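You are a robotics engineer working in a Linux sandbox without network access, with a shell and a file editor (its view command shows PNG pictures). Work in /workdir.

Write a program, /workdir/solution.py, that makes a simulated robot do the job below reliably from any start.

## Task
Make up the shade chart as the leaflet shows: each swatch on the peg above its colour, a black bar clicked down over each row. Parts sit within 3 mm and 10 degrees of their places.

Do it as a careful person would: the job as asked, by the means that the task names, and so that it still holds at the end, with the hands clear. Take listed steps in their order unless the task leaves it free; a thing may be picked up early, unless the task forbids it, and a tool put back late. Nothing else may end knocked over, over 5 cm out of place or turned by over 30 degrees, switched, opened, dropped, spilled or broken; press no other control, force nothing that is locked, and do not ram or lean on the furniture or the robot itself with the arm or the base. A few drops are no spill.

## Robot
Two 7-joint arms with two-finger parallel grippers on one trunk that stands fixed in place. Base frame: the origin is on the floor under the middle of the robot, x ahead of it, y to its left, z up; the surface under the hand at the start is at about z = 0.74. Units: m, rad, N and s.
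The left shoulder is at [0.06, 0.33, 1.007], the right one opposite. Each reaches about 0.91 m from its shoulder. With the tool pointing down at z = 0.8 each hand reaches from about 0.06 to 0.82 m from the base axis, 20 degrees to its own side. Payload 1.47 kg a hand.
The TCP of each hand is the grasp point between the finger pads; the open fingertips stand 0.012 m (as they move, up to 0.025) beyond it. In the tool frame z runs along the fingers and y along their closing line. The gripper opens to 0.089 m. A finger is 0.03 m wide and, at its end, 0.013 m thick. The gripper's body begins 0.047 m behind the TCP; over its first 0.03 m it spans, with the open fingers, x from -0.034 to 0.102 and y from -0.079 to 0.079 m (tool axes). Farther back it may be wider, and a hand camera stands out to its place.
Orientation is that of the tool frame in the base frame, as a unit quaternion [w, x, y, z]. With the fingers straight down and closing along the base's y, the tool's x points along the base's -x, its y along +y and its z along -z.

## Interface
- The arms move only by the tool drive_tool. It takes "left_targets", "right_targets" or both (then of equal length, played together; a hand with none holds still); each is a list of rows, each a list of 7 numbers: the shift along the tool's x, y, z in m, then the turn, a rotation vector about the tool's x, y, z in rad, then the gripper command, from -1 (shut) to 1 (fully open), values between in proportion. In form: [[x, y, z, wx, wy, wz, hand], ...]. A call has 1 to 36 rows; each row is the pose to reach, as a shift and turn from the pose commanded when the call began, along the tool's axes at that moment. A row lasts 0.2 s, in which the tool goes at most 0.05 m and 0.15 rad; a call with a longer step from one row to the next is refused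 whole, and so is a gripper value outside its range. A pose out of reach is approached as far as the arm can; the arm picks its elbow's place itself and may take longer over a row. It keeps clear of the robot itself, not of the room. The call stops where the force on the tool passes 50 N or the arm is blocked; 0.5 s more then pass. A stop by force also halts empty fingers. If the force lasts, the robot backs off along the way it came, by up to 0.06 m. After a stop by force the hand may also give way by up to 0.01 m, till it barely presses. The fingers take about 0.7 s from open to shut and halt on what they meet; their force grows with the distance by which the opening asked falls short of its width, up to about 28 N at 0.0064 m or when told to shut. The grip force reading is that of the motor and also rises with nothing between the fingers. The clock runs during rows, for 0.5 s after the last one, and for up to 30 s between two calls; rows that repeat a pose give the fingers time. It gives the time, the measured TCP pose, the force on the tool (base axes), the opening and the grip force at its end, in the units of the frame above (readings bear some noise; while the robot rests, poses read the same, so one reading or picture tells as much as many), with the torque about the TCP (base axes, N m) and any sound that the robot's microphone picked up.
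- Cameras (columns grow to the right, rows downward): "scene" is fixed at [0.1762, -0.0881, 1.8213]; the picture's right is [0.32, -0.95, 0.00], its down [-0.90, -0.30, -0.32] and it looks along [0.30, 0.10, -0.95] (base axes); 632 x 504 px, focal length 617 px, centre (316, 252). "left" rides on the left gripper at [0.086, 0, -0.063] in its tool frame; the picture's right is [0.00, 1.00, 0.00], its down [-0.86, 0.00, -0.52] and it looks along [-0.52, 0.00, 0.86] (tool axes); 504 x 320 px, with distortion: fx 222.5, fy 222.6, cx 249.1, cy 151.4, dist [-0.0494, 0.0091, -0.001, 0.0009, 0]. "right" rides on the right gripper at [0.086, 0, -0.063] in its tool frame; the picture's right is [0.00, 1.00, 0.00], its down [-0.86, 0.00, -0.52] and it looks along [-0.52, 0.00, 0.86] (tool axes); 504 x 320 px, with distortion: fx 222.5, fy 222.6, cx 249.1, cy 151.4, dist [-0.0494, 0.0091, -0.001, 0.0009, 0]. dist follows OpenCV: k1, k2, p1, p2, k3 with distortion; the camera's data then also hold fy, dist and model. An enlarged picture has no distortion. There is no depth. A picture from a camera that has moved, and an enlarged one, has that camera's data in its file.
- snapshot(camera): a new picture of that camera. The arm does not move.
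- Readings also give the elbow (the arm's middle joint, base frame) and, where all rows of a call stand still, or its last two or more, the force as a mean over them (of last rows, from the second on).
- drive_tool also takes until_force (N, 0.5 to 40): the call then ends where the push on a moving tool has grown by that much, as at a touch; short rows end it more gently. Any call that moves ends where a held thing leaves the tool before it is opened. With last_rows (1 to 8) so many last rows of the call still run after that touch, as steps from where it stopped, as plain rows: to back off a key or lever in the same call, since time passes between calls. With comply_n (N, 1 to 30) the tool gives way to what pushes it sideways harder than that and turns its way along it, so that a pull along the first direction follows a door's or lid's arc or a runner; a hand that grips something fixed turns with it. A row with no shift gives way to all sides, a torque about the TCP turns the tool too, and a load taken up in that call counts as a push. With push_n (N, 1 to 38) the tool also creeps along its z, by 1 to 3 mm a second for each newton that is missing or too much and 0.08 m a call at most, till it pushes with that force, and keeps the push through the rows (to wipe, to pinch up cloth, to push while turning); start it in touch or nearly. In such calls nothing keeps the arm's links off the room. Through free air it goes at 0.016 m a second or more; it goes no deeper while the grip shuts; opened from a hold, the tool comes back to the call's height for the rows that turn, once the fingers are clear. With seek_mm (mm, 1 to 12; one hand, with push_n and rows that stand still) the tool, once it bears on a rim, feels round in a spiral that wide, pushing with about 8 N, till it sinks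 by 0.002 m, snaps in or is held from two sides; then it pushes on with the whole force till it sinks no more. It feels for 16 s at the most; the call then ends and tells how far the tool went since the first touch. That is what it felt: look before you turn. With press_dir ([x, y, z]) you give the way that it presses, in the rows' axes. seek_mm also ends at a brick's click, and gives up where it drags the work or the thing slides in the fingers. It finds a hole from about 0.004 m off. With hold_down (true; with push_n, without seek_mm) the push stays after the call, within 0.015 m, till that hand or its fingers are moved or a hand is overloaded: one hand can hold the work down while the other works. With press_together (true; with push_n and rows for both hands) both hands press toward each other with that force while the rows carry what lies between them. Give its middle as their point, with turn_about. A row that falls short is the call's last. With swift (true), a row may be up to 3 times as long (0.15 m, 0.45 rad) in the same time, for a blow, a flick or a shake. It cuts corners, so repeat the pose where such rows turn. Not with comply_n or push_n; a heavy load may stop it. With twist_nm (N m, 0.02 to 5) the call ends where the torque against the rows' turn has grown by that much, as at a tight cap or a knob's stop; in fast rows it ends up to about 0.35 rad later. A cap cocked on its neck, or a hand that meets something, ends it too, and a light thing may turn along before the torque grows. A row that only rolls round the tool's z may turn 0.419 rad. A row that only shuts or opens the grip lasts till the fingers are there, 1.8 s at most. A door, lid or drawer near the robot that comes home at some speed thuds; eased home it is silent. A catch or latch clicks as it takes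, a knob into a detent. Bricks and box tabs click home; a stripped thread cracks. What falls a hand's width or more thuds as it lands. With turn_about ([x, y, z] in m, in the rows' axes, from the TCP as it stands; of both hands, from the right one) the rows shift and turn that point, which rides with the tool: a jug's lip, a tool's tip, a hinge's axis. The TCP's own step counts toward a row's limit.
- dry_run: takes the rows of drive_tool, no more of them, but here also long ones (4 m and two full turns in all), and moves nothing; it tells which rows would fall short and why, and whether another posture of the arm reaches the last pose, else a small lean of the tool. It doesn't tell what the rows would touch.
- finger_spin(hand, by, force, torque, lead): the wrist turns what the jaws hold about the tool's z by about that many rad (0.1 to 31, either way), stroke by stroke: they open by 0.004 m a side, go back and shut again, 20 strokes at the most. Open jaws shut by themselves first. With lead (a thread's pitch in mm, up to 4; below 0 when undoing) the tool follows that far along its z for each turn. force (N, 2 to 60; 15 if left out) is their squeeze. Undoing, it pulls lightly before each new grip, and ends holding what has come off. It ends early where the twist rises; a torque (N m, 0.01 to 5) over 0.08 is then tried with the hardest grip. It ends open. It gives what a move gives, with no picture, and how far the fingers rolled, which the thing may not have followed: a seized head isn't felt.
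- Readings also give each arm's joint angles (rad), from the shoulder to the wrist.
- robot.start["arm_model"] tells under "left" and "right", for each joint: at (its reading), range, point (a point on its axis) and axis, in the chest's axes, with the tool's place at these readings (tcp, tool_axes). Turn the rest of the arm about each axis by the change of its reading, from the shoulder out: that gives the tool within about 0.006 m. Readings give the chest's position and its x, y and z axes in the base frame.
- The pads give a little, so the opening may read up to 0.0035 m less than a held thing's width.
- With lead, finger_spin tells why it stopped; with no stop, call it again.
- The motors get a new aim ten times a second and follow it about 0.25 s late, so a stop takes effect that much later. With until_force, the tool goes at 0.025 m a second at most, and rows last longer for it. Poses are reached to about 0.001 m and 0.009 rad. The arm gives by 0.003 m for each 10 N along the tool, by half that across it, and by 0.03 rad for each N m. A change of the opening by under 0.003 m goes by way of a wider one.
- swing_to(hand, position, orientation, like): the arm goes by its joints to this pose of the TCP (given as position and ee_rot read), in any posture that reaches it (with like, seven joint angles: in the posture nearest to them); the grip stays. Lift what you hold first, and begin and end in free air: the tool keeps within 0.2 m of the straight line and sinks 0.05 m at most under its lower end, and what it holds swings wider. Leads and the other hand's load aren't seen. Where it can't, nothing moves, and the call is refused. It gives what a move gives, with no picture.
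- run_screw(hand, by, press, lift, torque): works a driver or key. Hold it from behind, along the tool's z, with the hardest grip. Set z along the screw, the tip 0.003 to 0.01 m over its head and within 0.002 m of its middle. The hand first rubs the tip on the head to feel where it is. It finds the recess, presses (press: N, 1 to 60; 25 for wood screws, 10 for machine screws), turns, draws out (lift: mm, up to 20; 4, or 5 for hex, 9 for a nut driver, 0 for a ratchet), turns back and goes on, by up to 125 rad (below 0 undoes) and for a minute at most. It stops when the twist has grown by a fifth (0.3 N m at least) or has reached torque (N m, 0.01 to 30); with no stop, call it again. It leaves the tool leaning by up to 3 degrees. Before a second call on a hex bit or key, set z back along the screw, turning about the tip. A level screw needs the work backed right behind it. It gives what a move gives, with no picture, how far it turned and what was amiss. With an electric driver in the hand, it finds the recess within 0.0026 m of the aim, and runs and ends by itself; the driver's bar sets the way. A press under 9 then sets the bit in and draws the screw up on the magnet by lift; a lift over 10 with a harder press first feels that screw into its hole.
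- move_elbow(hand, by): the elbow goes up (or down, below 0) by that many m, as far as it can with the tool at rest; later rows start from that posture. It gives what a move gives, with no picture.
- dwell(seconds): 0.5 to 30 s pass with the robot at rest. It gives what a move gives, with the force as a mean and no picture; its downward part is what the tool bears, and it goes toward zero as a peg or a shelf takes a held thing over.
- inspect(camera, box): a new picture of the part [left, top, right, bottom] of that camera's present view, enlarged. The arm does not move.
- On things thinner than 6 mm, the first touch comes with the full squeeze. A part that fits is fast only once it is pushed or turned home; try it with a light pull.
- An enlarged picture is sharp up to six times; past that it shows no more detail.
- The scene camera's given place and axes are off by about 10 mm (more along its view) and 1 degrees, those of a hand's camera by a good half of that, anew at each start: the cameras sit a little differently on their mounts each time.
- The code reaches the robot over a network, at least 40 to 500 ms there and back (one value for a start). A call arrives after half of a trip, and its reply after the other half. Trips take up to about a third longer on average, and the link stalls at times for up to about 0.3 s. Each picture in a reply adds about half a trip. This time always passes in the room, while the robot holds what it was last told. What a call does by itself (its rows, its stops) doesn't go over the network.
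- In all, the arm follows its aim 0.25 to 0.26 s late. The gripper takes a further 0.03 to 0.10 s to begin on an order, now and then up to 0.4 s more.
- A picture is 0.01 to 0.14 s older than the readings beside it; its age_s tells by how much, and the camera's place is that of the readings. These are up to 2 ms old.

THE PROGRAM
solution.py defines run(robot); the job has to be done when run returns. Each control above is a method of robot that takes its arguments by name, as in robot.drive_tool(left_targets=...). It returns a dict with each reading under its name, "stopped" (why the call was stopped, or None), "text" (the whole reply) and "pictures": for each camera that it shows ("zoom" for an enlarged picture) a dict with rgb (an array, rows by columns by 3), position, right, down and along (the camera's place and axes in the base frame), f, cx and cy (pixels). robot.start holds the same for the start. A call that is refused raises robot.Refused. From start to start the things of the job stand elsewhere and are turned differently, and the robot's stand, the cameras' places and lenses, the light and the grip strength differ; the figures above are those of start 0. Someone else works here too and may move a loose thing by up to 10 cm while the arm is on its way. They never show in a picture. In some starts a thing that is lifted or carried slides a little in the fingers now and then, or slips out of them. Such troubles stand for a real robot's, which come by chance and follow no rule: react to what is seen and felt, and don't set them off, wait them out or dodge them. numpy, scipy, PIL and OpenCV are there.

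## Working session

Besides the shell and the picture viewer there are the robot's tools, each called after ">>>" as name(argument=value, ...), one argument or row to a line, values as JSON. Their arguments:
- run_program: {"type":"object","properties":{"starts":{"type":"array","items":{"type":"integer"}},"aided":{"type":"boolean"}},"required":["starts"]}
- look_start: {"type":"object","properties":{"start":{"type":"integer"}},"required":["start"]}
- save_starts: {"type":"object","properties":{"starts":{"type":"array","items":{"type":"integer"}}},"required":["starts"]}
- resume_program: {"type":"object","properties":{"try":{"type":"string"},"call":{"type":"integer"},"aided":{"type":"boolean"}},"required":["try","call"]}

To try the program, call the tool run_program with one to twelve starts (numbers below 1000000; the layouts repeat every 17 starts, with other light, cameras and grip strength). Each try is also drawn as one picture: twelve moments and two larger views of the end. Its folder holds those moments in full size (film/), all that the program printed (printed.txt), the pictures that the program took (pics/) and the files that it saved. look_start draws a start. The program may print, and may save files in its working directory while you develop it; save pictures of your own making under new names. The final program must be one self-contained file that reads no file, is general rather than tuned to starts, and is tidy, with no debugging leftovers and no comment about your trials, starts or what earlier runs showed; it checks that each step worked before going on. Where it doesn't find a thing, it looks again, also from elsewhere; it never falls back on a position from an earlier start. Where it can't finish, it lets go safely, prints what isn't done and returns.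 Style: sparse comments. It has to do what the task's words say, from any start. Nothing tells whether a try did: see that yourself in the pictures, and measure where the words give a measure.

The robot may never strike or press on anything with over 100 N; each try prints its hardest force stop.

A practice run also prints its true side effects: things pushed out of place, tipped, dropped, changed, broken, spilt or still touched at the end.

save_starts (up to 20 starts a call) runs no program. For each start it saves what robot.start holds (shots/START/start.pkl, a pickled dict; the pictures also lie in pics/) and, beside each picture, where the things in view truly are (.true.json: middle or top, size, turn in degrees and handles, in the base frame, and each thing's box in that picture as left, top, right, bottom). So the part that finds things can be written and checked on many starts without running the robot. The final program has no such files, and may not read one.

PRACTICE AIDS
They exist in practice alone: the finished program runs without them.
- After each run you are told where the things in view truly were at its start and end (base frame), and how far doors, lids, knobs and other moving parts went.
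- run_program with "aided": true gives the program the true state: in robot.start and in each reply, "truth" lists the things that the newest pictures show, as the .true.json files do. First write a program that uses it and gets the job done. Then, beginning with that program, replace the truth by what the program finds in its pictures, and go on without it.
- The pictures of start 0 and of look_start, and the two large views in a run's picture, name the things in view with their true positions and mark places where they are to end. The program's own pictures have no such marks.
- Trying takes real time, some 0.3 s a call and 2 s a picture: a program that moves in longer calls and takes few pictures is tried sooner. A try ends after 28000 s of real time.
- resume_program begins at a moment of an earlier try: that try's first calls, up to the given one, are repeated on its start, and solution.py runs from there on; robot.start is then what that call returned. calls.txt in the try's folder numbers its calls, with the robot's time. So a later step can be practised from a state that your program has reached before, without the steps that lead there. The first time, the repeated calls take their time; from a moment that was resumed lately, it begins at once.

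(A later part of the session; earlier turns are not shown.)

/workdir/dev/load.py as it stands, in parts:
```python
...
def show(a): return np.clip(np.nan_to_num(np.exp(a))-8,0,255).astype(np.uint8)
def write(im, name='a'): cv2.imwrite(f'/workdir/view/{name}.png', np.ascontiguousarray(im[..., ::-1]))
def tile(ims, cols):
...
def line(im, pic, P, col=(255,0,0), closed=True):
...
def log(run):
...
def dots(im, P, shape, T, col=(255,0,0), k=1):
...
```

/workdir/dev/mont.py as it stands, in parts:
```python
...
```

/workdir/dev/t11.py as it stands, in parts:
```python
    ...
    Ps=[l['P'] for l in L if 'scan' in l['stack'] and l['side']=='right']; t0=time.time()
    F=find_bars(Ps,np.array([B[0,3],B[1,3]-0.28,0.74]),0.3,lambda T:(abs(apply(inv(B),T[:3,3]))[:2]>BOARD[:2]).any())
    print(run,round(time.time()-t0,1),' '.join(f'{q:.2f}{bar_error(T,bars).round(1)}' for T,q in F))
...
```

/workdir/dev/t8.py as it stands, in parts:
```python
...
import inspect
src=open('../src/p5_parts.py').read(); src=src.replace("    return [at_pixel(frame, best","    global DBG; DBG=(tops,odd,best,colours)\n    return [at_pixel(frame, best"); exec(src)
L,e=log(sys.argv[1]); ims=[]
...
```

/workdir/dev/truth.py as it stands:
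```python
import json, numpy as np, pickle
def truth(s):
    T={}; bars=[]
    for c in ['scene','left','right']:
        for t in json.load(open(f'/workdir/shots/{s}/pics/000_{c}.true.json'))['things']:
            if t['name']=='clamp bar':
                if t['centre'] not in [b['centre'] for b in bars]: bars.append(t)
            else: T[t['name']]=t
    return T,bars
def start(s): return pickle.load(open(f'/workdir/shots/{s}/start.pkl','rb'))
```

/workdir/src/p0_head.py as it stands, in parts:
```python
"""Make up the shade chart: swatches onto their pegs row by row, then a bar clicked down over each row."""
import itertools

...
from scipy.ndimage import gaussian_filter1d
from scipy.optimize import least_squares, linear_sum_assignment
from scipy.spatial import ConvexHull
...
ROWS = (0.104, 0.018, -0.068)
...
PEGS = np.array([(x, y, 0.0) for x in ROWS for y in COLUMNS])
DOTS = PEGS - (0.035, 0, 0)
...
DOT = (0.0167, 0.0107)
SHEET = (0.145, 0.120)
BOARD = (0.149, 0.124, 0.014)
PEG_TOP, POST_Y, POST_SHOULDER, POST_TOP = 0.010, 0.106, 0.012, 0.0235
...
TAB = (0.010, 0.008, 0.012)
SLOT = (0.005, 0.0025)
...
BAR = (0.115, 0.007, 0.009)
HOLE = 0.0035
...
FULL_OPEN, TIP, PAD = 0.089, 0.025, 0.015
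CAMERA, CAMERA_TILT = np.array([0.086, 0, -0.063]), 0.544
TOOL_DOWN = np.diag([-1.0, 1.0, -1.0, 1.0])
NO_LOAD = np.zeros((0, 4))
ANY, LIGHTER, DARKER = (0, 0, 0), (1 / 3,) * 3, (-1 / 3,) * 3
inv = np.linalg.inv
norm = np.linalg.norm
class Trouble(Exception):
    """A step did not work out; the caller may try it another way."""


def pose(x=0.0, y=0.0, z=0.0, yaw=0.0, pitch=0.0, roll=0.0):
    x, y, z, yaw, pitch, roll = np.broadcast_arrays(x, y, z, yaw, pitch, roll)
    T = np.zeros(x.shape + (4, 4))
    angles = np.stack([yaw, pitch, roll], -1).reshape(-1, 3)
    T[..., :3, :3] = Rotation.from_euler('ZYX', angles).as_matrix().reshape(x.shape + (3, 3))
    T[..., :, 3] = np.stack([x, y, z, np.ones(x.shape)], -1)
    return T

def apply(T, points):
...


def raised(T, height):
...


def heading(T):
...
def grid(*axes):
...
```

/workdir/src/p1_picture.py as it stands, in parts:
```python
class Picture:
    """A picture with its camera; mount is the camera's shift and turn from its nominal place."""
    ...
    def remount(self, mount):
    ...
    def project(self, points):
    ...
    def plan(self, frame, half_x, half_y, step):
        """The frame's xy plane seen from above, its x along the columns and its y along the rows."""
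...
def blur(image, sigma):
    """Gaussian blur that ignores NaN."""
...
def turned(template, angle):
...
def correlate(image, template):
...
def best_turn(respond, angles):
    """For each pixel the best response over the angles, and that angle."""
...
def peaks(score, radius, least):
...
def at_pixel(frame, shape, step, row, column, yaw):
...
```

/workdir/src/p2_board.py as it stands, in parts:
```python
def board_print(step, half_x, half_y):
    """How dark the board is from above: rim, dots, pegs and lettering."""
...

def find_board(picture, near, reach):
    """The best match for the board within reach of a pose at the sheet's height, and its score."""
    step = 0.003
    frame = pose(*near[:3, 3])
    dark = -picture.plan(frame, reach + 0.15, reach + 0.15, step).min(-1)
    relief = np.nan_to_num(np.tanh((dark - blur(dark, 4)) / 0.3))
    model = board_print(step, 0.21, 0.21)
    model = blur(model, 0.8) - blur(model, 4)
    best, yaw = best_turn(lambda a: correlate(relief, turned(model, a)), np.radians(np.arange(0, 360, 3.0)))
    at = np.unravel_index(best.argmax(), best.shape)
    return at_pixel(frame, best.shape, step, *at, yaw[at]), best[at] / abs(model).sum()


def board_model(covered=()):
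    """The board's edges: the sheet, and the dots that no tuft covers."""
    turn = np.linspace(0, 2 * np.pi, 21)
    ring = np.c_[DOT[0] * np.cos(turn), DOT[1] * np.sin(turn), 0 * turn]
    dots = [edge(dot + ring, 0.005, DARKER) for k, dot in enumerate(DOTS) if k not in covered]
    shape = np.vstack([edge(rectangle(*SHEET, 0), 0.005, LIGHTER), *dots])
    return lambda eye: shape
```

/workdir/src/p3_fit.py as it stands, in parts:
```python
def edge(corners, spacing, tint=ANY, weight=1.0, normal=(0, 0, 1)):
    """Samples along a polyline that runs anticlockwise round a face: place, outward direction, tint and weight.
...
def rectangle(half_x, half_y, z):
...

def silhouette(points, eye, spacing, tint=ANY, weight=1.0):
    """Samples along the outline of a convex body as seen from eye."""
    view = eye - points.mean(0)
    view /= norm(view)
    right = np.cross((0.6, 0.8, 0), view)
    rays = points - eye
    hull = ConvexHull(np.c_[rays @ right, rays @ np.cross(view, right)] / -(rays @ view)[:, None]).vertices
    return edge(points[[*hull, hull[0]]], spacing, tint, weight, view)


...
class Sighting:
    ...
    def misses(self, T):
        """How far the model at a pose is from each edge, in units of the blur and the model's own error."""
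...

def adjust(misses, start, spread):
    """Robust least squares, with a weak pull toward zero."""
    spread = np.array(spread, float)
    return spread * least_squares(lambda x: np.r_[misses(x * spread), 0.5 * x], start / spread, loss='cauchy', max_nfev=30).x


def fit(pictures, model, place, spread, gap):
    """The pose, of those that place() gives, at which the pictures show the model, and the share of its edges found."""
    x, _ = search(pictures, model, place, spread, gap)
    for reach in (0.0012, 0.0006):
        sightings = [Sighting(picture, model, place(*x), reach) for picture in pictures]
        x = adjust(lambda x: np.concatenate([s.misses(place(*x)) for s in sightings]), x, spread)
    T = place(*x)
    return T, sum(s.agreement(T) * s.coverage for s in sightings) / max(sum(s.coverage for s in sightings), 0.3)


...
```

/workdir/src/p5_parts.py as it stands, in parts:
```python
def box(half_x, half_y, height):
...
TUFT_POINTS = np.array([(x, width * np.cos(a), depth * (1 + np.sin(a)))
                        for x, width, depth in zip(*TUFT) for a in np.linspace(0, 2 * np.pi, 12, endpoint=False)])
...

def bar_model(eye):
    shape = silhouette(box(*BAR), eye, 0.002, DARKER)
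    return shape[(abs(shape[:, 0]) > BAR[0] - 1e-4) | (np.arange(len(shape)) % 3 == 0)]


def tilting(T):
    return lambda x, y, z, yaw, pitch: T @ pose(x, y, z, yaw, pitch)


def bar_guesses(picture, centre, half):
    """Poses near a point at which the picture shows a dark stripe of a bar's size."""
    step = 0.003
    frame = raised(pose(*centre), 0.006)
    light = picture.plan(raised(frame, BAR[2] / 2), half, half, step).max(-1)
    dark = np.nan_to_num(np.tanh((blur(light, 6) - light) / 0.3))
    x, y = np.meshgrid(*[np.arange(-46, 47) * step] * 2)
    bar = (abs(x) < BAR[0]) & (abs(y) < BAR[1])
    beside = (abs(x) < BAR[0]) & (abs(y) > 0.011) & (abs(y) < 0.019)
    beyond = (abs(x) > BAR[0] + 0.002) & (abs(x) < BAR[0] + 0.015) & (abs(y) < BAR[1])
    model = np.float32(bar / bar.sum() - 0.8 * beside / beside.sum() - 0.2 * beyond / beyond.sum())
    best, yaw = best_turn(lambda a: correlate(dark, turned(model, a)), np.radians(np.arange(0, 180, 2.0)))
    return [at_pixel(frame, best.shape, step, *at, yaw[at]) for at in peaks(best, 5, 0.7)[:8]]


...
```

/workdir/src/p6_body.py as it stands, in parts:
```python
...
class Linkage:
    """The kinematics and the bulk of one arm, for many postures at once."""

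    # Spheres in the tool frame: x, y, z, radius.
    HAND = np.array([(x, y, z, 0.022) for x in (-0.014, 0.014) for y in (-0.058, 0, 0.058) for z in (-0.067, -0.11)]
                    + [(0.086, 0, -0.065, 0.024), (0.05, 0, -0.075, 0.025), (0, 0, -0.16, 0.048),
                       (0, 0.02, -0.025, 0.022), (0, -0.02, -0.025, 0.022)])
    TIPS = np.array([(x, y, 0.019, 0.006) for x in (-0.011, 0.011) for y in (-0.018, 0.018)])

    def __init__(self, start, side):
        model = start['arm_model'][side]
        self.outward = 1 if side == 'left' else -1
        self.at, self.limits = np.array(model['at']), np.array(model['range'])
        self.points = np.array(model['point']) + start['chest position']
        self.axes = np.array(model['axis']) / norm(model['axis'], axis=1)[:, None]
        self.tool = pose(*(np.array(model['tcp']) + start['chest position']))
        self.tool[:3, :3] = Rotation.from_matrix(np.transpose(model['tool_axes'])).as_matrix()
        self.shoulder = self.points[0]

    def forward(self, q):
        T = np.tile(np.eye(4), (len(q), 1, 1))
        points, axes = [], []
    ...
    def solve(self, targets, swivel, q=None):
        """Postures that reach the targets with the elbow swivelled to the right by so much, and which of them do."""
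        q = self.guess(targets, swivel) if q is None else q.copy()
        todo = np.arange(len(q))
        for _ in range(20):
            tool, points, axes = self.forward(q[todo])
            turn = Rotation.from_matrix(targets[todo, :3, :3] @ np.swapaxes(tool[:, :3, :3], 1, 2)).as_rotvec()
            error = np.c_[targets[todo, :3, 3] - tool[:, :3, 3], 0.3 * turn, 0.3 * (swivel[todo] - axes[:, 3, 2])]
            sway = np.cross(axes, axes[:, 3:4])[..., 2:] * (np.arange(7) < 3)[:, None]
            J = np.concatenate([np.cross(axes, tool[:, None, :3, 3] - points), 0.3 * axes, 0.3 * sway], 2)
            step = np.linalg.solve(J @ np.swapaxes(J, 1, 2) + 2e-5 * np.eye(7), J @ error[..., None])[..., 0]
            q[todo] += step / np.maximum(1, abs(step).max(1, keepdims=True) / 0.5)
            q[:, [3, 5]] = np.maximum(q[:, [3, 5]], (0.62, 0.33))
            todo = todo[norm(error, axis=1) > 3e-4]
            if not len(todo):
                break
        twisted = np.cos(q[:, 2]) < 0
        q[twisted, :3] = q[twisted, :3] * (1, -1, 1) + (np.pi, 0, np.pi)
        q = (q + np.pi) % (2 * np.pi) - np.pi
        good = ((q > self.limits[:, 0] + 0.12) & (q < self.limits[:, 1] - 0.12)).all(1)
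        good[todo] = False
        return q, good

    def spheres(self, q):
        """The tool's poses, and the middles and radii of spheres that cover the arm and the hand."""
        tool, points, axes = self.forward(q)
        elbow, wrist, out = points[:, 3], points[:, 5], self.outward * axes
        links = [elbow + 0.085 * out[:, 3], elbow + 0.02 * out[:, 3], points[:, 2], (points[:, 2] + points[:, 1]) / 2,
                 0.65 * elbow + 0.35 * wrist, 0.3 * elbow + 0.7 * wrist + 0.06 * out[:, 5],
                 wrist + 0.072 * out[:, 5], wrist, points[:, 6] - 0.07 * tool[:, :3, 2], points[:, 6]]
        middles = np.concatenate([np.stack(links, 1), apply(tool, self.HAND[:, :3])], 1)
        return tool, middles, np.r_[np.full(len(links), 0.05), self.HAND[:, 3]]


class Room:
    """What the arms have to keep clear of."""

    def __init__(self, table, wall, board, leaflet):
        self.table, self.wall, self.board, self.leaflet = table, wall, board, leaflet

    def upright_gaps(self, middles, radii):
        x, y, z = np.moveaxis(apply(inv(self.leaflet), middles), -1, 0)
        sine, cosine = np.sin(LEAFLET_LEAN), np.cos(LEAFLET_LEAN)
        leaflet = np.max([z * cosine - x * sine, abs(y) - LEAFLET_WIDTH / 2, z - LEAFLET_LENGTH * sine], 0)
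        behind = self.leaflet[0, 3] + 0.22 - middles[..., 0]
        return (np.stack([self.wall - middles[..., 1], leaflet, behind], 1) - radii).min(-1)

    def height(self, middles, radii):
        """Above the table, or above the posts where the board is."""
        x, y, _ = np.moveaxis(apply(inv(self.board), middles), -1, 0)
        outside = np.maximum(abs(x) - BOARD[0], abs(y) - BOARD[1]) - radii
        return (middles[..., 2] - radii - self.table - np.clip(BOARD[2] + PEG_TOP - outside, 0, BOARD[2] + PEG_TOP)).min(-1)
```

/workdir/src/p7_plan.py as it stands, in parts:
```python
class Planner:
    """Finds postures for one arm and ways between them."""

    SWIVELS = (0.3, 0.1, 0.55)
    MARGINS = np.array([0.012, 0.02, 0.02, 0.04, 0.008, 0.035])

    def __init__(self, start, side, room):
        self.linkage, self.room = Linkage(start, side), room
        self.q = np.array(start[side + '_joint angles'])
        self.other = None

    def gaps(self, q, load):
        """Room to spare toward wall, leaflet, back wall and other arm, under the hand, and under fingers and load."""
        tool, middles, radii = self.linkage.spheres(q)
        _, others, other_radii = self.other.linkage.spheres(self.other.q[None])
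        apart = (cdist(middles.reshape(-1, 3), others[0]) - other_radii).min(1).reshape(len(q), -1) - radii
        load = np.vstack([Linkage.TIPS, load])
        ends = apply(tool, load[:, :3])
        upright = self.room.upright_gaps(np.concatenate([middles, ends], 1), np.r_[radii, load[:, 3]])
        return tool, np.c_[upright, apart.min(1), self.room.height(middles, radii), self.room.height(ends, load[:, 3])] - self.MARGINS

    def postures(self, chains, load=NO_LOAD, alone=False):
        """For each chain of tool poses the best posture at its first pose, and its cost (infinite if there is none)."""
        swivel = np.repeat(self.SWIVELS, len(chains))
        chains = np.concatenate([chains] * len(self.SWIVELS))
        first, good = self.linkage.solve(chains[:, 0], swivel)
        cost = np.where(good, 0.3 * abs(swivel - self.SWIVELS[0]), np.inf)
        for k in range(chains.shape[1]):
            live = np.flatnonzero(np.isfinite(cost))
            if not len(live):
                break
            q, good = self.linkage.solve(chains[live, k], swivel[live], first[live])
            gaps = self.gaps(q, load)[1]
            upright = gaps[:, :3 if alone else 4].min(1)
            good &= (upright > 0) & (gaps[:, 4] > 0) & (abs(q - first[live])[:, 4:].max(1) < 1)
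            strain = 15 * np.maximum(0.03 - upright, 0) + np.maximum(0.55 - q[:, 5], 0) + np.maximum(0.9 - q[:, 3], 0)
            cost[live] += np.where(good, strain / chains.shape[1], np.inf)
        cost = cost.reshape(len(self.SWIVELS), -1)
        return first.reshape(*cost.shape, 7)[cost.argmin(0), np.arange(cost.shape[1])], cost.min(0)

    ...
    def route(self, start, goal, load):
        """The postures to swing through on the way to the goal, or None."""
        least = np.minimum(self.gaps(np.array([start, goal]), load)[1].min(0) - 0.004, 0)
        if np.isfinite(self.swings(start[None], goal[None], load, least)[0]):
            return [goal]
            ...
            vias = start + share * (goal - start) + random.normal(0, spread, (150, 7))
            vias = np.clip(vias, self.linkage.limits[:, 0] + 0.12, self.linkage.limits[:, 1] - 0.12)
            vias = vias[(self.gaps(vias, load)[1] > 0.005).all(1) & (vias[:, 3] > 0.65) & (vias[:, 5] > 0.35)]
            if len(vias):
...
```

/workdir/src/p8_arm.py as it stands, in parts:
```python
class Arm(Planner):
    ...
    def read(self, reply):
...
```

View /workdir/view/a.png

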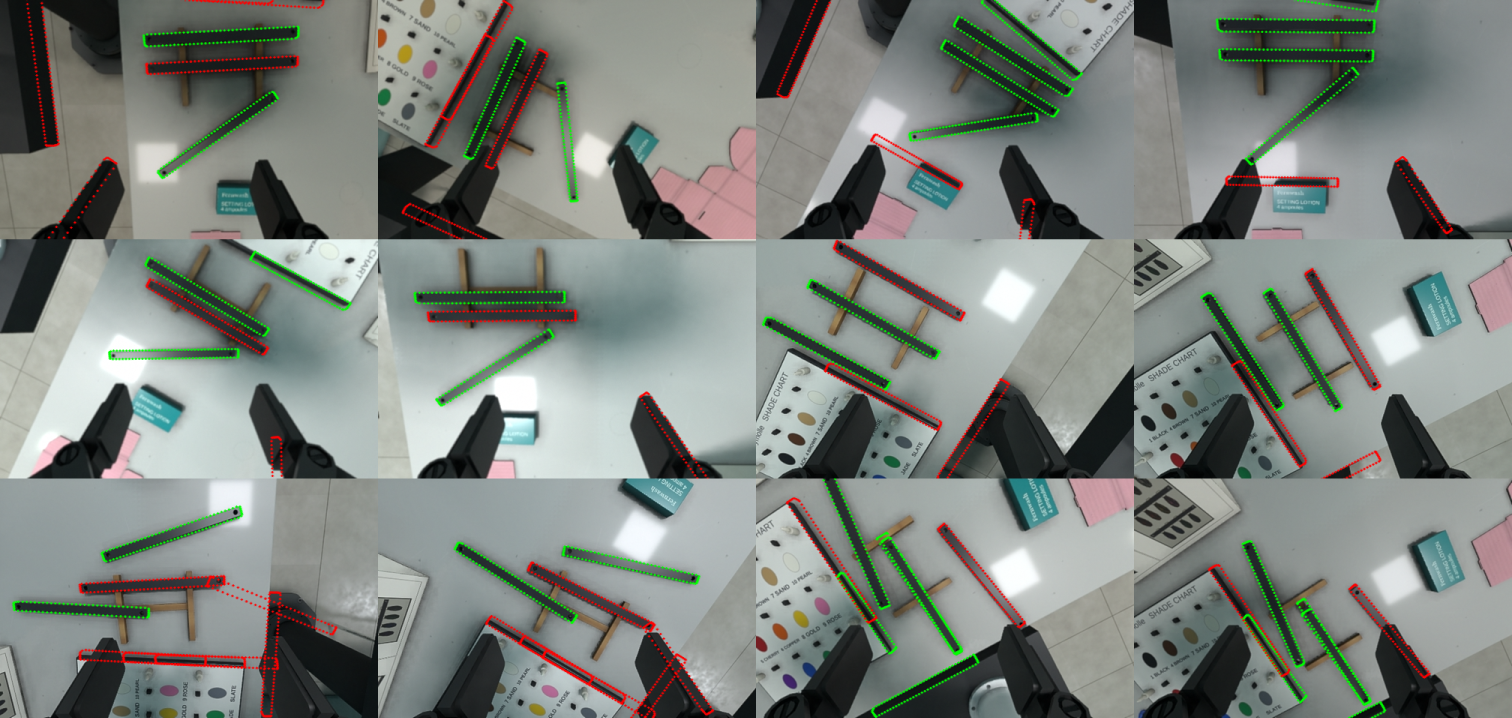

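```bash
cd /workdir/dev; python - <<'EOF'
exec(open('load.py').read())
L=pickle.load(open('../runs/004_start0/log.pkl','rb')); ims=[l['pic']['rgb'] for l in L if l['tag']=='barz']
for run,i in (('009_start9',0),('009_start10',1),('009_start13',0)):
    LL,e=log(run); P=[l['P'] for l in LL if 'scan' in l['stack'] and l['side']=='right'][i]
    b=truth(int(run.split('start')[1]))[1][1]; T=pose(*b['centre'],np.radians(b['yaw']))@pose(z=-.0045)
    u=P.project(apply(T,(0.08,0,0))); k=4; x0,y0=int(np.clip(u[0]-63,0,504-126)),int(np.clip(u[1]-40,0,240))
    im=cv2.resize(P.data['rgb'],None,fx=k,fy=k,interpolation=cv2.INTER_CUBIC); dots(im,P,bar_model(apply(inv(T),P.origin)),T,(0,255,0),k)
    ims.append(im[y0*k:y0*k+320,x0*k:x0*k+504])
write(tile(ims,3))
EOF
```

```text
(no output)
```

View /workdir/view/a.png

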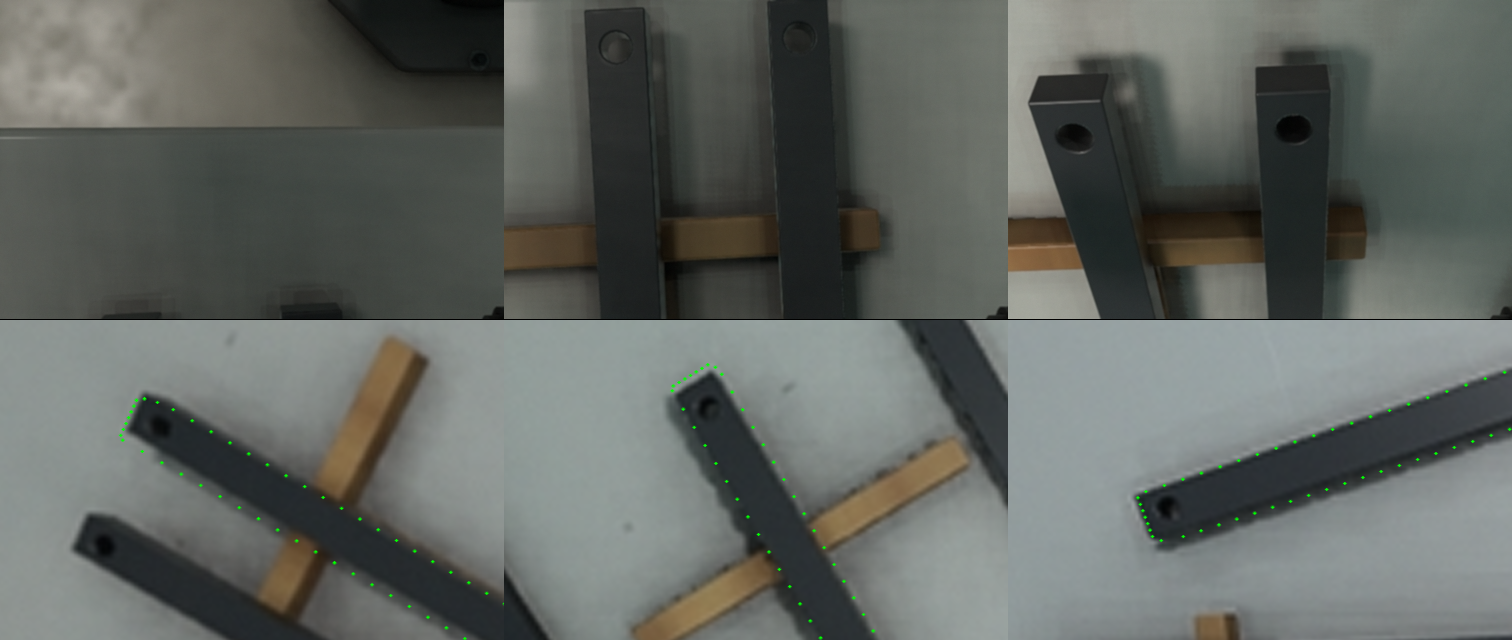

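```bash
cd /workdir/src; python - <<'EOF'
s=open('p3_fit.py').read()
a=s.index("def adjust"); b=s.index("def fit(")
s=s[:a]+'''def adjust(misses, x, spread, softness=(4, 2, 1, 1, 1)):
    """Robust least squares, with a pull toward zero."""
    spread = np.array(spread, float)
    for scale in softness:
        miss = misses(x)
        slopes = np.array([(misses(x + 0.01 * step) - miss) / 0.01 for step in np.diag(spread)])
        weighted = slopes / (1 + (miss / scale) ** 2)
        x = x - spread * np.linalg.solve(weighted @ slopes.T + 2 * np.eye(len(x)), weighted @ miss + 2 * x / spread)
    return x


'''+s[b:]
s=s.replace('''def silhouette(''','''def ring(middle, half_x, half_y, corners):
    turn = np.linspace(0, 2 * np.pi, corners + 1)
    return np.c_[half_x * np.cos(turn), half_y * np.sin(turn), 0 * turn] + middle


def silhouette(''')
open('p3_fit.py','w').write(s)
s=open('p2_board.py').read()
s=s.replace("""    turn = np.linspace(0, 2 * np.pi, 21)
    ring = np.c_[DOT[0] * np.cos(turn), DOT[1] * np.sin(turn), 0 * turn]
""","").replace("edge(dot + ring, 0.005","edge(ring(dot, *DOT, 20), 0.005")
open('p2_board.py','w').write(s)
s=open('p5_parts.py').read()
a=s.index("def bar_model"); b=s.index("def tilting")
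s=s[:a]+'''HOLES = np.vstack([edge(ring((x, 0, BAR[2]), HOLE, HOLE, 12), 0.002, DARKER, 2) for x in (-POST_Y, POST_Y)])


def bar_model(eye):
    outline = silhouette(box(*BAR), eye, 0.002, DARKER)
    top = edge(rectangle(*BAR), 0.002, DARKER, 0.5)
    shape = np.vstack([outline, top[cdist(top[:, :3], outline[:, :3]).min(1) > 0.003]])
    return np.vstack([shape[(abs(shape[:, 0]) > BAR[0] - 1e-4) | (np.arange(len(shape)) % 3 == 0)], HOLES])


'''+s[b:]
open('p5_parts.py','w').write(s)
s=open('p0_head.py').read().replace("least_squares, ",""); open('p0_head.py','w').write(s)
EOF
cd ../dev; sed -i 's/>BOARD\[:2\])/>np.add(BOARD[:2],0.007))/' t11.py; export OPENBLAS_NUM_THREADS=1; python t11.py 009_start1 009_start5  009_start8 009_start9 009_start16 008_start0 009_start3 009_start7  009_start10 009_start13 009_start14
```

```text
009_start1 6.4 0.63[ 1.1  1.7 -0.6 -0.9  0.4] 0.58[-0.5  1.7 -1.2 -0.9  0.2] 0.52[ 1.5  1.5 -0.9 -0.8  0.4]
009_start5 4.4 0.54[ 0.8  1.2 -1.  -0.6  0.3] 0.50[ 0.2  2.  -1.2 -0.6  0.2] 0.47[-6.3 -6.6 21.7  0.3  4.1]
009_start8 5.0 0.75[-3.   0.  -0.3  0.6  0.2] 0.64[ 1.7 -0.7  2.2  0.9  1. ] 0.64[-2.1  0.2  0.1  0.7  0.3]
009_start9 5.8 0.69[-0.2 -0.6 -0.7 -0.4  0.1] 0.60[-0.  -1.9 -0.3 -0.3  0.4] 0.41[0.2 0.9 0.2 1.4 1. ]
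009_start16 5.6 0.71[-0.7  0.9 -0.4  0.5  0.4] 0.64[-0.  -2.1 -0.4  0.2  0.4] 0.58[ 4.  -4.7 22.   1.2 13.2]
008_start0 6.6 0.62[ 0.2 -1.  -1.4 -0.2 -2.7] 0.57[-1.4  1.  -1.5 -0.2  0. ] 0.48[-1.2  1.1 -1.5 -0.2  0. ] 0.30[-283.8    3.4   -8.9   87.2    0.1]
009_start3 8.2 0.71[ 0.3  0.7 -1.8  0.1 -1.2] 0.68[-0.6  0.4 -1.5  0.   0.2] 0.60[-0.6  0.2 -1.1  0.   0.1] 0.39[-250.2  194.3    3.6   49.9   -3.9]
009_start7 6.9 0.79[-0.5  0.5  1.2 -0.2  0.7] 0.48[-0.3  0.3 -0.4 -0.2  0.3] 0.41[0.5 0.2 0.5 0.  0.7]
009_start10 4.5 0.77[-1.4 -0.2 -0.5  0.3  0.2] 0.63[-1.7  0.  -0.4  0.2  0. ] 0.49[ 1.7 -3.6 -0.2  0.2  0.1]
009_start13 6.8 0.67[ 0.5  0.2 -0.4 -0.3  0.1] 0.64[-0.7  0.3 -0.4 -0.4  0.2] 0.49[1.5 1.4 3.4 1.2 1.6]
009_start14 5.6 0.73[ 0.9  1.1 -1.8  0.  -1. ] 0.57[ 0.9  0.6 -1.1 -0.4 -0.2] 0.52[-137.5   94.3   -8.4   88.9   -4.7] 0.35[ 1.6  2.5 -0.6  1.   1. ]
```

```bash
cd /workdir/runs/009_start14; ls film; tail -5 calls.txt; cd /workdir/dev; python mont.py ../view/a.png 2 0.9 $(ls ../runs/009_start14/film/* | tail -3 | head -2)
```

```text
00_0s.png
01_7s.png
02_13s.png
03_22s.png
04_33s.png
05_45s.png
06_45s.png
07_51s.png
08_56s.png
09_62s.png
10_70s.png
11_74s.png
24 65.4 s swing_to
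25 65.9 s snapshot
26 69.6 s swing_to
27 70.2 s snapshot
28 73.3 s swing_to
```

View /workdir/view/a.png

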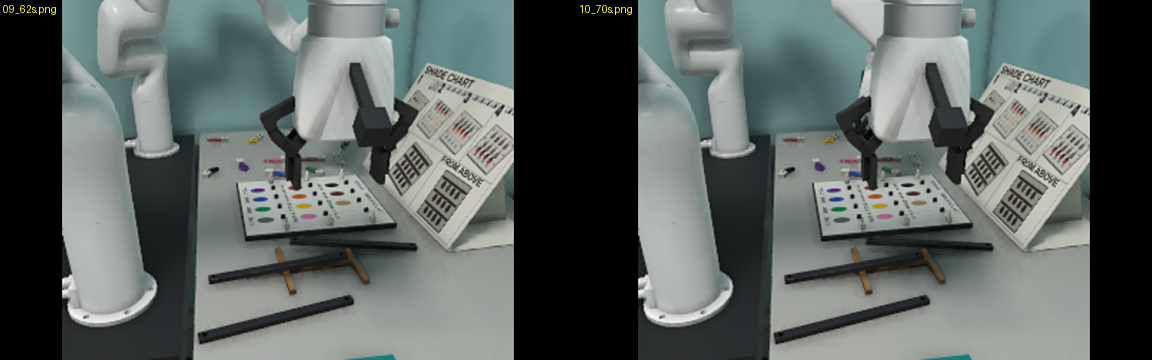

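```bash
cd /workdir/dev; python - <<'EOF'
exec(open('load.py').read())
P=Picture(start(7)['pictures']['scene']); im=show(P.plan(pose(0.05,0,0.74),0.4,0.5,0.002)); im=np.clip(im*1.8,0,255).astype(np.uint8)
for x in np.arange(-.3,.41,.1): cv2.line(im,(int((x-.05)/.002)+200,0),(int((x-.05)/.002)+200,500),(255,0,0) if abs(x)<.01 else (90,90,0))
for y in np.arange(-.4,.41,.1): cv2.line(im,(0,int(y/.002)+250),(400,int(y/.002)+250),(255,0,0) if abs(y)<.01 else (90,90,0))
write(im); print(P.origin)
EOF
```

```text
[ 0.2839 -0.2004  1.8356]
```

View /workdir/view/a.png

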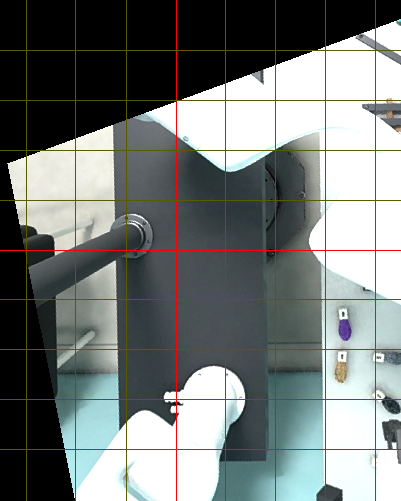

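```bash
cd /workdir/src; python - <<'EOF'
s=open('p6_body.py').read()
a=s.index("    def spheres(self, q):"); b=s.index("class Room")
s=s[:a]+'''    def spheres(self, q):
        """The tool's poses, and middles and radii of spheres that cover column, upper arm, forearm and hand."""
        tool, points, axes = self.forward(q)
        shoulder, elbow, wrist, out = points[:, 1], points[:, 3], points[:, 5], self.outward * axes
        links = [shoulder - (0, 0, 0.16), shoulder - (0, 0, 0.08), shoulder, (shoulder + points[:, 2]) / 2, points[:, 2],
                 elbow + 0.085 * out[:, 3], elbow + 0.02 * out[:, 3], 0.65 * elbow + 0.35 * wrist,
                 0.3 * elbow + 0.7 * wrist + 0.06 * out[:, 5], wrist + 0.072 * out[:, 5], wrist, points[:, 6]]
        middles = np.concatenate([np.stack(links, 1), apply(tool, self.HAND[:, :3])], 1)
        return tool, middles, np.r_[np.full(len(links), 0.05), self.HAND[:, 3]]


'''+s[b:]
s=s.replace("(0, 0, -0.16, 0.048),","(0, 0, -0.15, 0.048),")
s=s.replace("""        self.shoulder = self.points[0]
""","""        self.shoulder = self.points[0]
        self.low = np.maximum(self.limits[:, 0] + 0.12, (-9, -9, -9, 0.62, -9, 0.33, -9))
        self.high = np.minimum(self.limits[:, 1] - 0.12, (9, 9, 9, 2.85, 9, 2.1, 9))
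""")
s=s.replace("self.at, self.limits = np.array(model['at']), np.array(model['range'])","self.at, limits = np.array(model['at']), np.array(model['range'])").replace("self.limits","limits")
s=s.replace("np.maximum(q[:, [3, 5]], (0.62, 0.33))","np.maximum(q[:, [3, 5]], self.low[[3, 5]] + 1e-3)")
s=s.replace("((q > limits[:, 0] + 0.12) & (q < limits[:, 1] - 0.12))","((q > self.low) & (q < self.high))")
open('p6_body.py','w').write(s)

s=open('p7_plan.py').read()
s=s.replace("MARGINS = np.array([0.012, 0.02, 0.02, 0.04, 0.008, 0.035])","MARGINS = np.array([0.012, 0.02, 0.02, 0.04, 0.04, 0.008, 0.03])")
s=s.replace('"""Room to spare toward wall, leaflet, back wall and other arm, under the hand, and under fingers and load."""','"""Room to spare toward wall, leaflet, back wall, the arm itself and the other, under the hand and under its load."""')
s=s.replace("""        load = np.vstack([Linkage.TIPS, load])
""","""        folded = norm(middles[:, 9:, None] - middles[:, None, :4], axis=-1).min(2) - radii[9:] - radii[0]
        load = np.vstack([Linkage.TIPS, load])
""")
s=s.replace("np.c_[upright, apart.min(1), self.room.height(middles, radii), self.room.height(ends, load[:, 3])] - self.MARGINS","np.c_[upright, folded.min(1), apart.min(1), self.room.height(middles, radii), self.room.height(ends, load[:, 3])] - self.MARGINS")
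s=s.replace("gaps[:, :3 if alone else 4]","gaps[:, :4 if alone else 5]").replace("(gaps[:, 4] > 0)","(gaps[:, 5] > 0)")
s=s.replace("np.clip(vias, self.linkage.limits[:, 0] + 0.12, self.linkage.limits[:, 1] - 0.12)","np.clip(vias, self.linkage.low, self.linkage.high)")
s=s.replace(" & (vias[:, 3] > 0.65) & (vias[:, 5] > 0.35)]","]").replace("vias[(self.gaps(vias, load)[1] > 0.005).all(1)]","vias[(self.gaps(vias, load)[1] > 0.005).all(1)]")
open('p7_plan.py','w').write(s)

s=open('p2_board.py').read()
a=s.index("def find_board"); 
s=s[:a]+'''def find_board(picture, near, reach, turn):
    """The best match for the board within a reach and a turn of a pose, and its score."""
    step = 0.003
    frame = pose(*near[:3, 3])
    dark = -picture.plan(frame, reach + 0.15, reach + 0.15, step).min(-1)
    relief = np.nan_to_num(np.tanh((dark - blur(dark, 4)) / 0.3))
    model = board_print(step, 0.21, 0.21)
    model = blur(model, 0.8) - blur(model, 4)
    best, yaw = best_turn(lambda a: correlate(relief, turned(model, a)), heading(near) + np.arange(-turn, turn, 0.05))
    at = np.unravel_index(best.argmax(), best.shape)
    return at_pixel(frame, best.shape, step, *at, yaw[at]), best[at] / abs(model).sum()


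def board_model(placed=()):
    """The board's edges: the sheet, and at each peg either the dot or the slot of the swatch that covers it."""
    parts = [edge(rectangle(*SHEET, 0), 0.005, LIGHTER)]
    for k in range(len(PEGS)):
        parts.append(edge(PEGS[k] + rectangle(*SLOT, TAB[2]), 0.005, DARKER) if k in placed
                     else edge(ring(DOTS[k], *DOT, 20), 0.005, DARKER))
    shape = np.vstack(parts)
    return lambda eye: shape


'''
open('p2_board.py','w').write(s)

s=open('p5_parts.py').read()
s=s.replace("""    light = picture.plan(raised(frame, BAR[2] / 2), half, half, step).max(-1)
    dark = np.nan_to_num(np.tanh((blur(light, 6) - light) / 0.3))
""","""    light = picture.plan(raised(frame, BAR[2] / 2), half, half, step).max(-1)
    valley = cv2.morphologyEx(np.nan_to_num(light), cv2.MORPH_BLACKHAT, np.ones((11, 11)))
    dark = np.where(np.isfinite(light), np.tanh(valley / 0.4), 0).astype(np.float32)
""").replace("peaks(best, 5, 0.7)[:8]","peaks(best, 5, 0.35)[:6]")
open('p5_parts.py','w').write(s)
EOF
cat > p5z_grips.py <<'EOF'
SWATCH_POINTS = np.vstack([TUFT_POINTS, box(*TAB), edge(rectangle(*TAB), 0.005)[:, :3]])
BAR_POINTS = edge(rectangle(*BAR), 0.008)[:, :3]
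BOARD_POINTS = np.vstack([edge(rectangle(*BOARD[:2], 0), 0.008)[:, :3], PEGS + (0, 0, PEG_TOP),
                          grid(ROWS, (-POST_Y, POST_Y), (POST_SHOULDER, POST_TOP))])
SWATCH_BULK = np.array([(0, 0, 0.008, 0.008), (-0.045, 0, 0.008, 0.01)])
BAR_BULK = grid(np.linspace(-0.11, 0.11, 5), [0], [0.007], [0.008])


def hand_poses(x, y, yaw, lean, clearance, width=0.0):
    """Tool poses that bring the fingertips to a place, so high over its level; leaning puts the camera on top."""
    tip = TIP - FINGER_LINK + np.sqrt(FINGER_LINK ** 2 - np.maximum(width / 2 - 0.009, 0) ** 2)
    ahead = -tip * np.sin(lean) + PAD * np.clip(lean / 0.7, -1, 1) * np.cos(lean)
    height = clearance + tip * np.cos(lean) + PAD * abs(np.sin(lean))
    return pose(x, y, height, yaw) @ pose(-ahead, pitch=lean) @ TOOL_DOWN


class Grips:
    """Ways to take hold of a thing: the tool's poses in its frame, the widths gripped, and what speaks against each."""

    def __init__(self, poses, widths, penalties, exact):
        self.poses, self.widths, self.penalties, self.exact = poses, widths + 0 * penalties, penalties, exact

    @classmethod
    def on_tab(cls):
        yaw, lean = grid((0, np.pi), (-0.3, -0.15, 0, 0.2, 0.4, 0.6, 0.8, 0.95)).T
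        return cls(hand_poses(0, 0, yaw, lean, 0.002), 2 * TAB[1], 0.8 * abs(lean) + 0.05 * yaw, True)

    @classmethod
    def anyhow(cls):
        """Grips that are good enough to shift a swatch."""
        x, yaw, lean = grid((0, -0.034), np.radians(np.arange(0, 360, 15)), (-0.25, 0, 0.35, 0.7, 0.95)).T
        points = apply(inv(pose(x, yaw=yaw)), SWATCH_POINTS)
        across = np.where(abs(points[..., 0]) < PAD, points[..., 1], np.nan)
        low, high = np.nanmin(across, 1), np.nanmax(across, 1)
        poses = pose(x, yaw=yaw) @ hand_poses(0, (low + high) / 2, 0, lean, 0.001, high - low)
        return cls(poses, high - low, 0.5 * abs(lean) + 1.5 * abs(np.sin(yaw)) - 15 * x, False)

    @classmethod
    def on_bar(cls):
        """Off its middle, so that the hand's camera sees one of the holes."""
        yaw, lean = grid((0, np.pi), (-0.2, 0, 0.25, 0.5)).T
        return cls(pose(yaw=yaw) @ hand_poses(-0.04, 0, 0, lean, 0.0015), 2 * BAR[1], abs(lean), True)

    def crowding(self, T, obstacles):
        """How much other things are in the way of the fingers."""
        x, y, z = np.moveaxis(apply(inv(T @ self.poses), obstacles), -1, 0)
        reach = self.widths[:, None] / 2 + FINGER + 0.004
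        return 300 * np.maximum(0.005 - np.max([abs(x) - PAD, abs(y) - reach, z - TIP], 0).min(1), 0)


def approach(T):
    """For tool poses at the work: the pose from which the hand comes down, and the pose itself."""
    return np.stack([raised(T @ pose(z=-0.035), 0.035), T], -3)


EOF
sed -i 's/^FULL_OPEN, TIP, PAD = .*/FULL_OPEN, TIP, PAD, FINGER, FINGER_LINK = 0.089, 0.025, 0.015, 0.011, 0.055/' p0_head.py
cat > p8_arm.py <<'EOF'
def twist(T):
    return np.r_[T[:3, 3], Rotation.from_matrix(T[:3, :3]).as_rotvec()]


class Arm(Planner):
    """One arm with its hand and camera."""

    def __init__(self, robot, side, room):
        super().__init__(robot.start, side, room)
        self.robot, self.side = robot, side
        self.read(robot.start)
        self.lens, self.lens_tool, self.aim = Picture(robot.start['pictures'][side]), self.T, self.T
        self.mount, self.width, self.parked = np.zeros(6), FULL_OPEN, False
        self.held, self.bulk, self.heard = None, NO_LOAD, ''

    @property
    def load(self):
        return NO_LOAD if self.held is None else np.c_[apply(self.held, self.bulk[:, :3]), self.bulk[:, 3]]

    def read(self, reply):
        w, *xyz = reply[self.side + '_ee_rot']
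        self.T = pose(*reply[self.side + '_position'])
        self.T[:3, :3] = Rotation.from_quat([*xyz, w]).as_matrix()
        self.q = np.array(reply[self.side + '_joint angles'])
        self.opening, self.force = reply[self.side + '_opening'], np.array(reply[self.side + '_contact_force'])

    def command(self, control, target, **arguments):
        """Send a move; tell whether something stopped it."""
        try:
            reply = control(**arguments)
        except self.robot.Refused as refusal:
            raise NoWay(f'the {self.side} arm was refused a move: {refusal}') from refusal
        self.read(reply)
        self.aim, self.parked = self.T if reply['stopped'] else target, False
        self.heard += ''.join(line for line in reply['text'].splitlines() if line.startswith('heard'))
        if self.held is not None and self.opening < 0.006:
            self.held = None
            raise Lost('it slipped out of the fingers')
        return bool(reply['stopped'])

    def slide(self, target, **options):
        """A straight move of the tool; it makes up for most of the last move's error."""
        row = twist(inv(self.T) @ target) - 0.3 * twist(inv(self.T) @ self.aim)
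        n = int(min(36, 1 + max(norm(row[:3]) / 0.025, norm(row[3:]) / 0.12)))
        rows = [[*(row * k / n).tolist(), 2 * self.width / FULL_OPEN - 1] for k in range(1, n + 1)]
        return self.command(self.robot.drive_tool, target, **{self.side + '_targets': rows}, **options)

    def grip(self, width):
        self.width = min(float(width), FULL_OPEN)
        self.command(self.robot.drive_tool, self.aim, **{self.side + '_targets': [[0.0] * 6 + [2 * self.width / FULL_OPEN - 1]]})

    def descend(self, target, heights, force):
        """Step down toward a pose until the hand meets that force; tell how far above the pose it then is."""
        for height in heights:
            if self.slide(raised(target, height), until_force=force) or self.force[2] > force:
                break
        return self.T[2, 3] - target[2, 3]

    def rise(self):
        """Straight up, and back along the fingers, until the hand is over everything on the table."""
        if self.gaps(self.q[None], self.load)[1][0, -1] < 0.01:
            start = self.T
            self.slide(raised(start, 0.02))
            self.slide(approach(start)[0])

    def release(self, play):
        width, self.held = self.opening + play, None
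        self.grip(width)
        self.rise()

    def swing(self, q):
        target = self.linkage.forward(q[None])[0][0]
        *xyz, w = Rotation.from_matrix(target[:3, :3]).as_quat().tolist()
        if self.command(self.robot.swing_to, target, hand=self.side, position=target[:3, 3].tolist(),
                        orientation=[w, *xyz], like=q.tolist()):
            raise Trouble(f'the {self.side} arm was stopped on its way')

    def travel(self, goal):
        """Swing to a posture, if need be by way of one high over the table."""
        way = self.route(self.q, goal, self.load)
        if way is None:
            middle = self.room.board[:3, 3] + (-0.05, 0.15 * self.linkage.outward, 0)
            stops, cost = self.postures(self.lookouts(middle, 0.28)[0][:, None], self.load)
            for k in np.argsort(cost + abs(stops - (self.q + goal) / 2).max(1))[:4]:
                legs = self.route(self.q, stops[k], self.load), self.route(stops[k], goal, self.load)
                if np.isfinite(cost[k]) and all(legs):
                    way = legs[0] + legs[1]
                    break
            else:
                raise NoWay(f'the {self.side} arm finds no way')
        for q in way:
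            self.swing(q)

    def go(self, chains, penalty=0.0):
        """Go to the first pose of the best of these chains of poses, and tell which that is."""
        self.rise()
        q, cost = self.postures(chains, self.load)
        cost += penalty + 0.06 * abs(q - self.q).max(1)
        for k in np.argsort(cost)[:min(5, np.isfinite(cost).sum())]:
            with contextlib.suppress(NoWay):
                self.travel(q[k])
                return k
        raise NoWay(f'the {self.side} arm cannot get there')

    def park(self):
        if not self.parked:
            yaws = np.linspace(-np.pi, np.pi, 12, endpoint=False)
            x, y = (0.33, 0.30) if self.side == 'left' else (0.36, -0.46)
            self.go((pose(x, y, self.room.table + 0.24, yaws) @ TOOL_DOWN)[:, None])
            self.parked = True

    def lookouts(self, point, distance):
        """Tool poses from which the camera faces a point, and how slanted each view is."""
        yaw, lean, aside = grid(np.linspace(-np.pi, np.pi, 12, endpoint=False), (-0.2, 0.1, 0.4, 0.7), (0.1, 0.3)).T
        T = pose(*point, yaw, lean) @ TOOL_DOWN
        sight = np.stack([-np.sin(CAMERA_TILT - aside), 0 * yaw, np.cos(CAMERA_TILT - aside)], -1)
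        return T @ pose(*(-distance * sight - CAMERA).T), abs(CAMERA_TILT - aside - lean)

    def look(self, points=None):
        """A picture from the hand's camera, enlarged to these points of the room if any are given."""
        if points is None:
            return Picture(self.robot.snapshot(camera=self.side)['pictures'][self.side], self.mount)
        pixels = self.lens.remount(self.mount).project(apply(self.lens_tool @ inv(self.T), points))
        size = np.array(self.lens.log.shape[1::-1])
        half = size / 2 * np.clip((np.ptp(pixels, axis=0) / size).max(), 0.2, 1)
        middle = np.clip((pixels.min(0) + pixels.max(0)) / 2, half, size - half)
        window = np.r_[middle - half, middle + half].round().astype(int).tolist()
        return Picture(self.robot.inspect(camera=self.side, box=window)['pictures']['zoom'], self.mount)

    def views(self, point, distances, half=None):
        """Pictures of a place: the first from straight above, the others from directions as different as can be."""
        self.other.park()
        if self.held is None and self.width < FULL_OPEN:
            self.rise()
            self.grip(FULL_OPEN)
        pictures, taken = [], []
        for distance in distances:
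            poses, slant = self.lookouts(point, distance)
            places, axes = apply(poses, CAMERA) - point, poses[:, :3, :3].reshape(-1, 9)
            traits = np.c_[2 * places / distance, axes]
            taken.append(traits[self.go(poses[:, None], -cdist(traits, taken).min(1) if taken else slant)])
            pictures.append(self.look(None if half is None else point + grid((-half, half), (-half, half), [0])))
        return pictures


EOF
python - <<'EOF'
s=open('p0_head.py').read()
s=s.replace('import itertools','import contextlib\nimport itertools')
s=s.replace('''another way."""
''','''another way."""


class NoWay(Trouble):
    """The arm cannot get to where it is wanted."""


class Lost(Trouble):
    """A part is not where it was thought to be."""
''')
open('p0_head.py','w').write(s)
EOF
```

```text
(no output)
```

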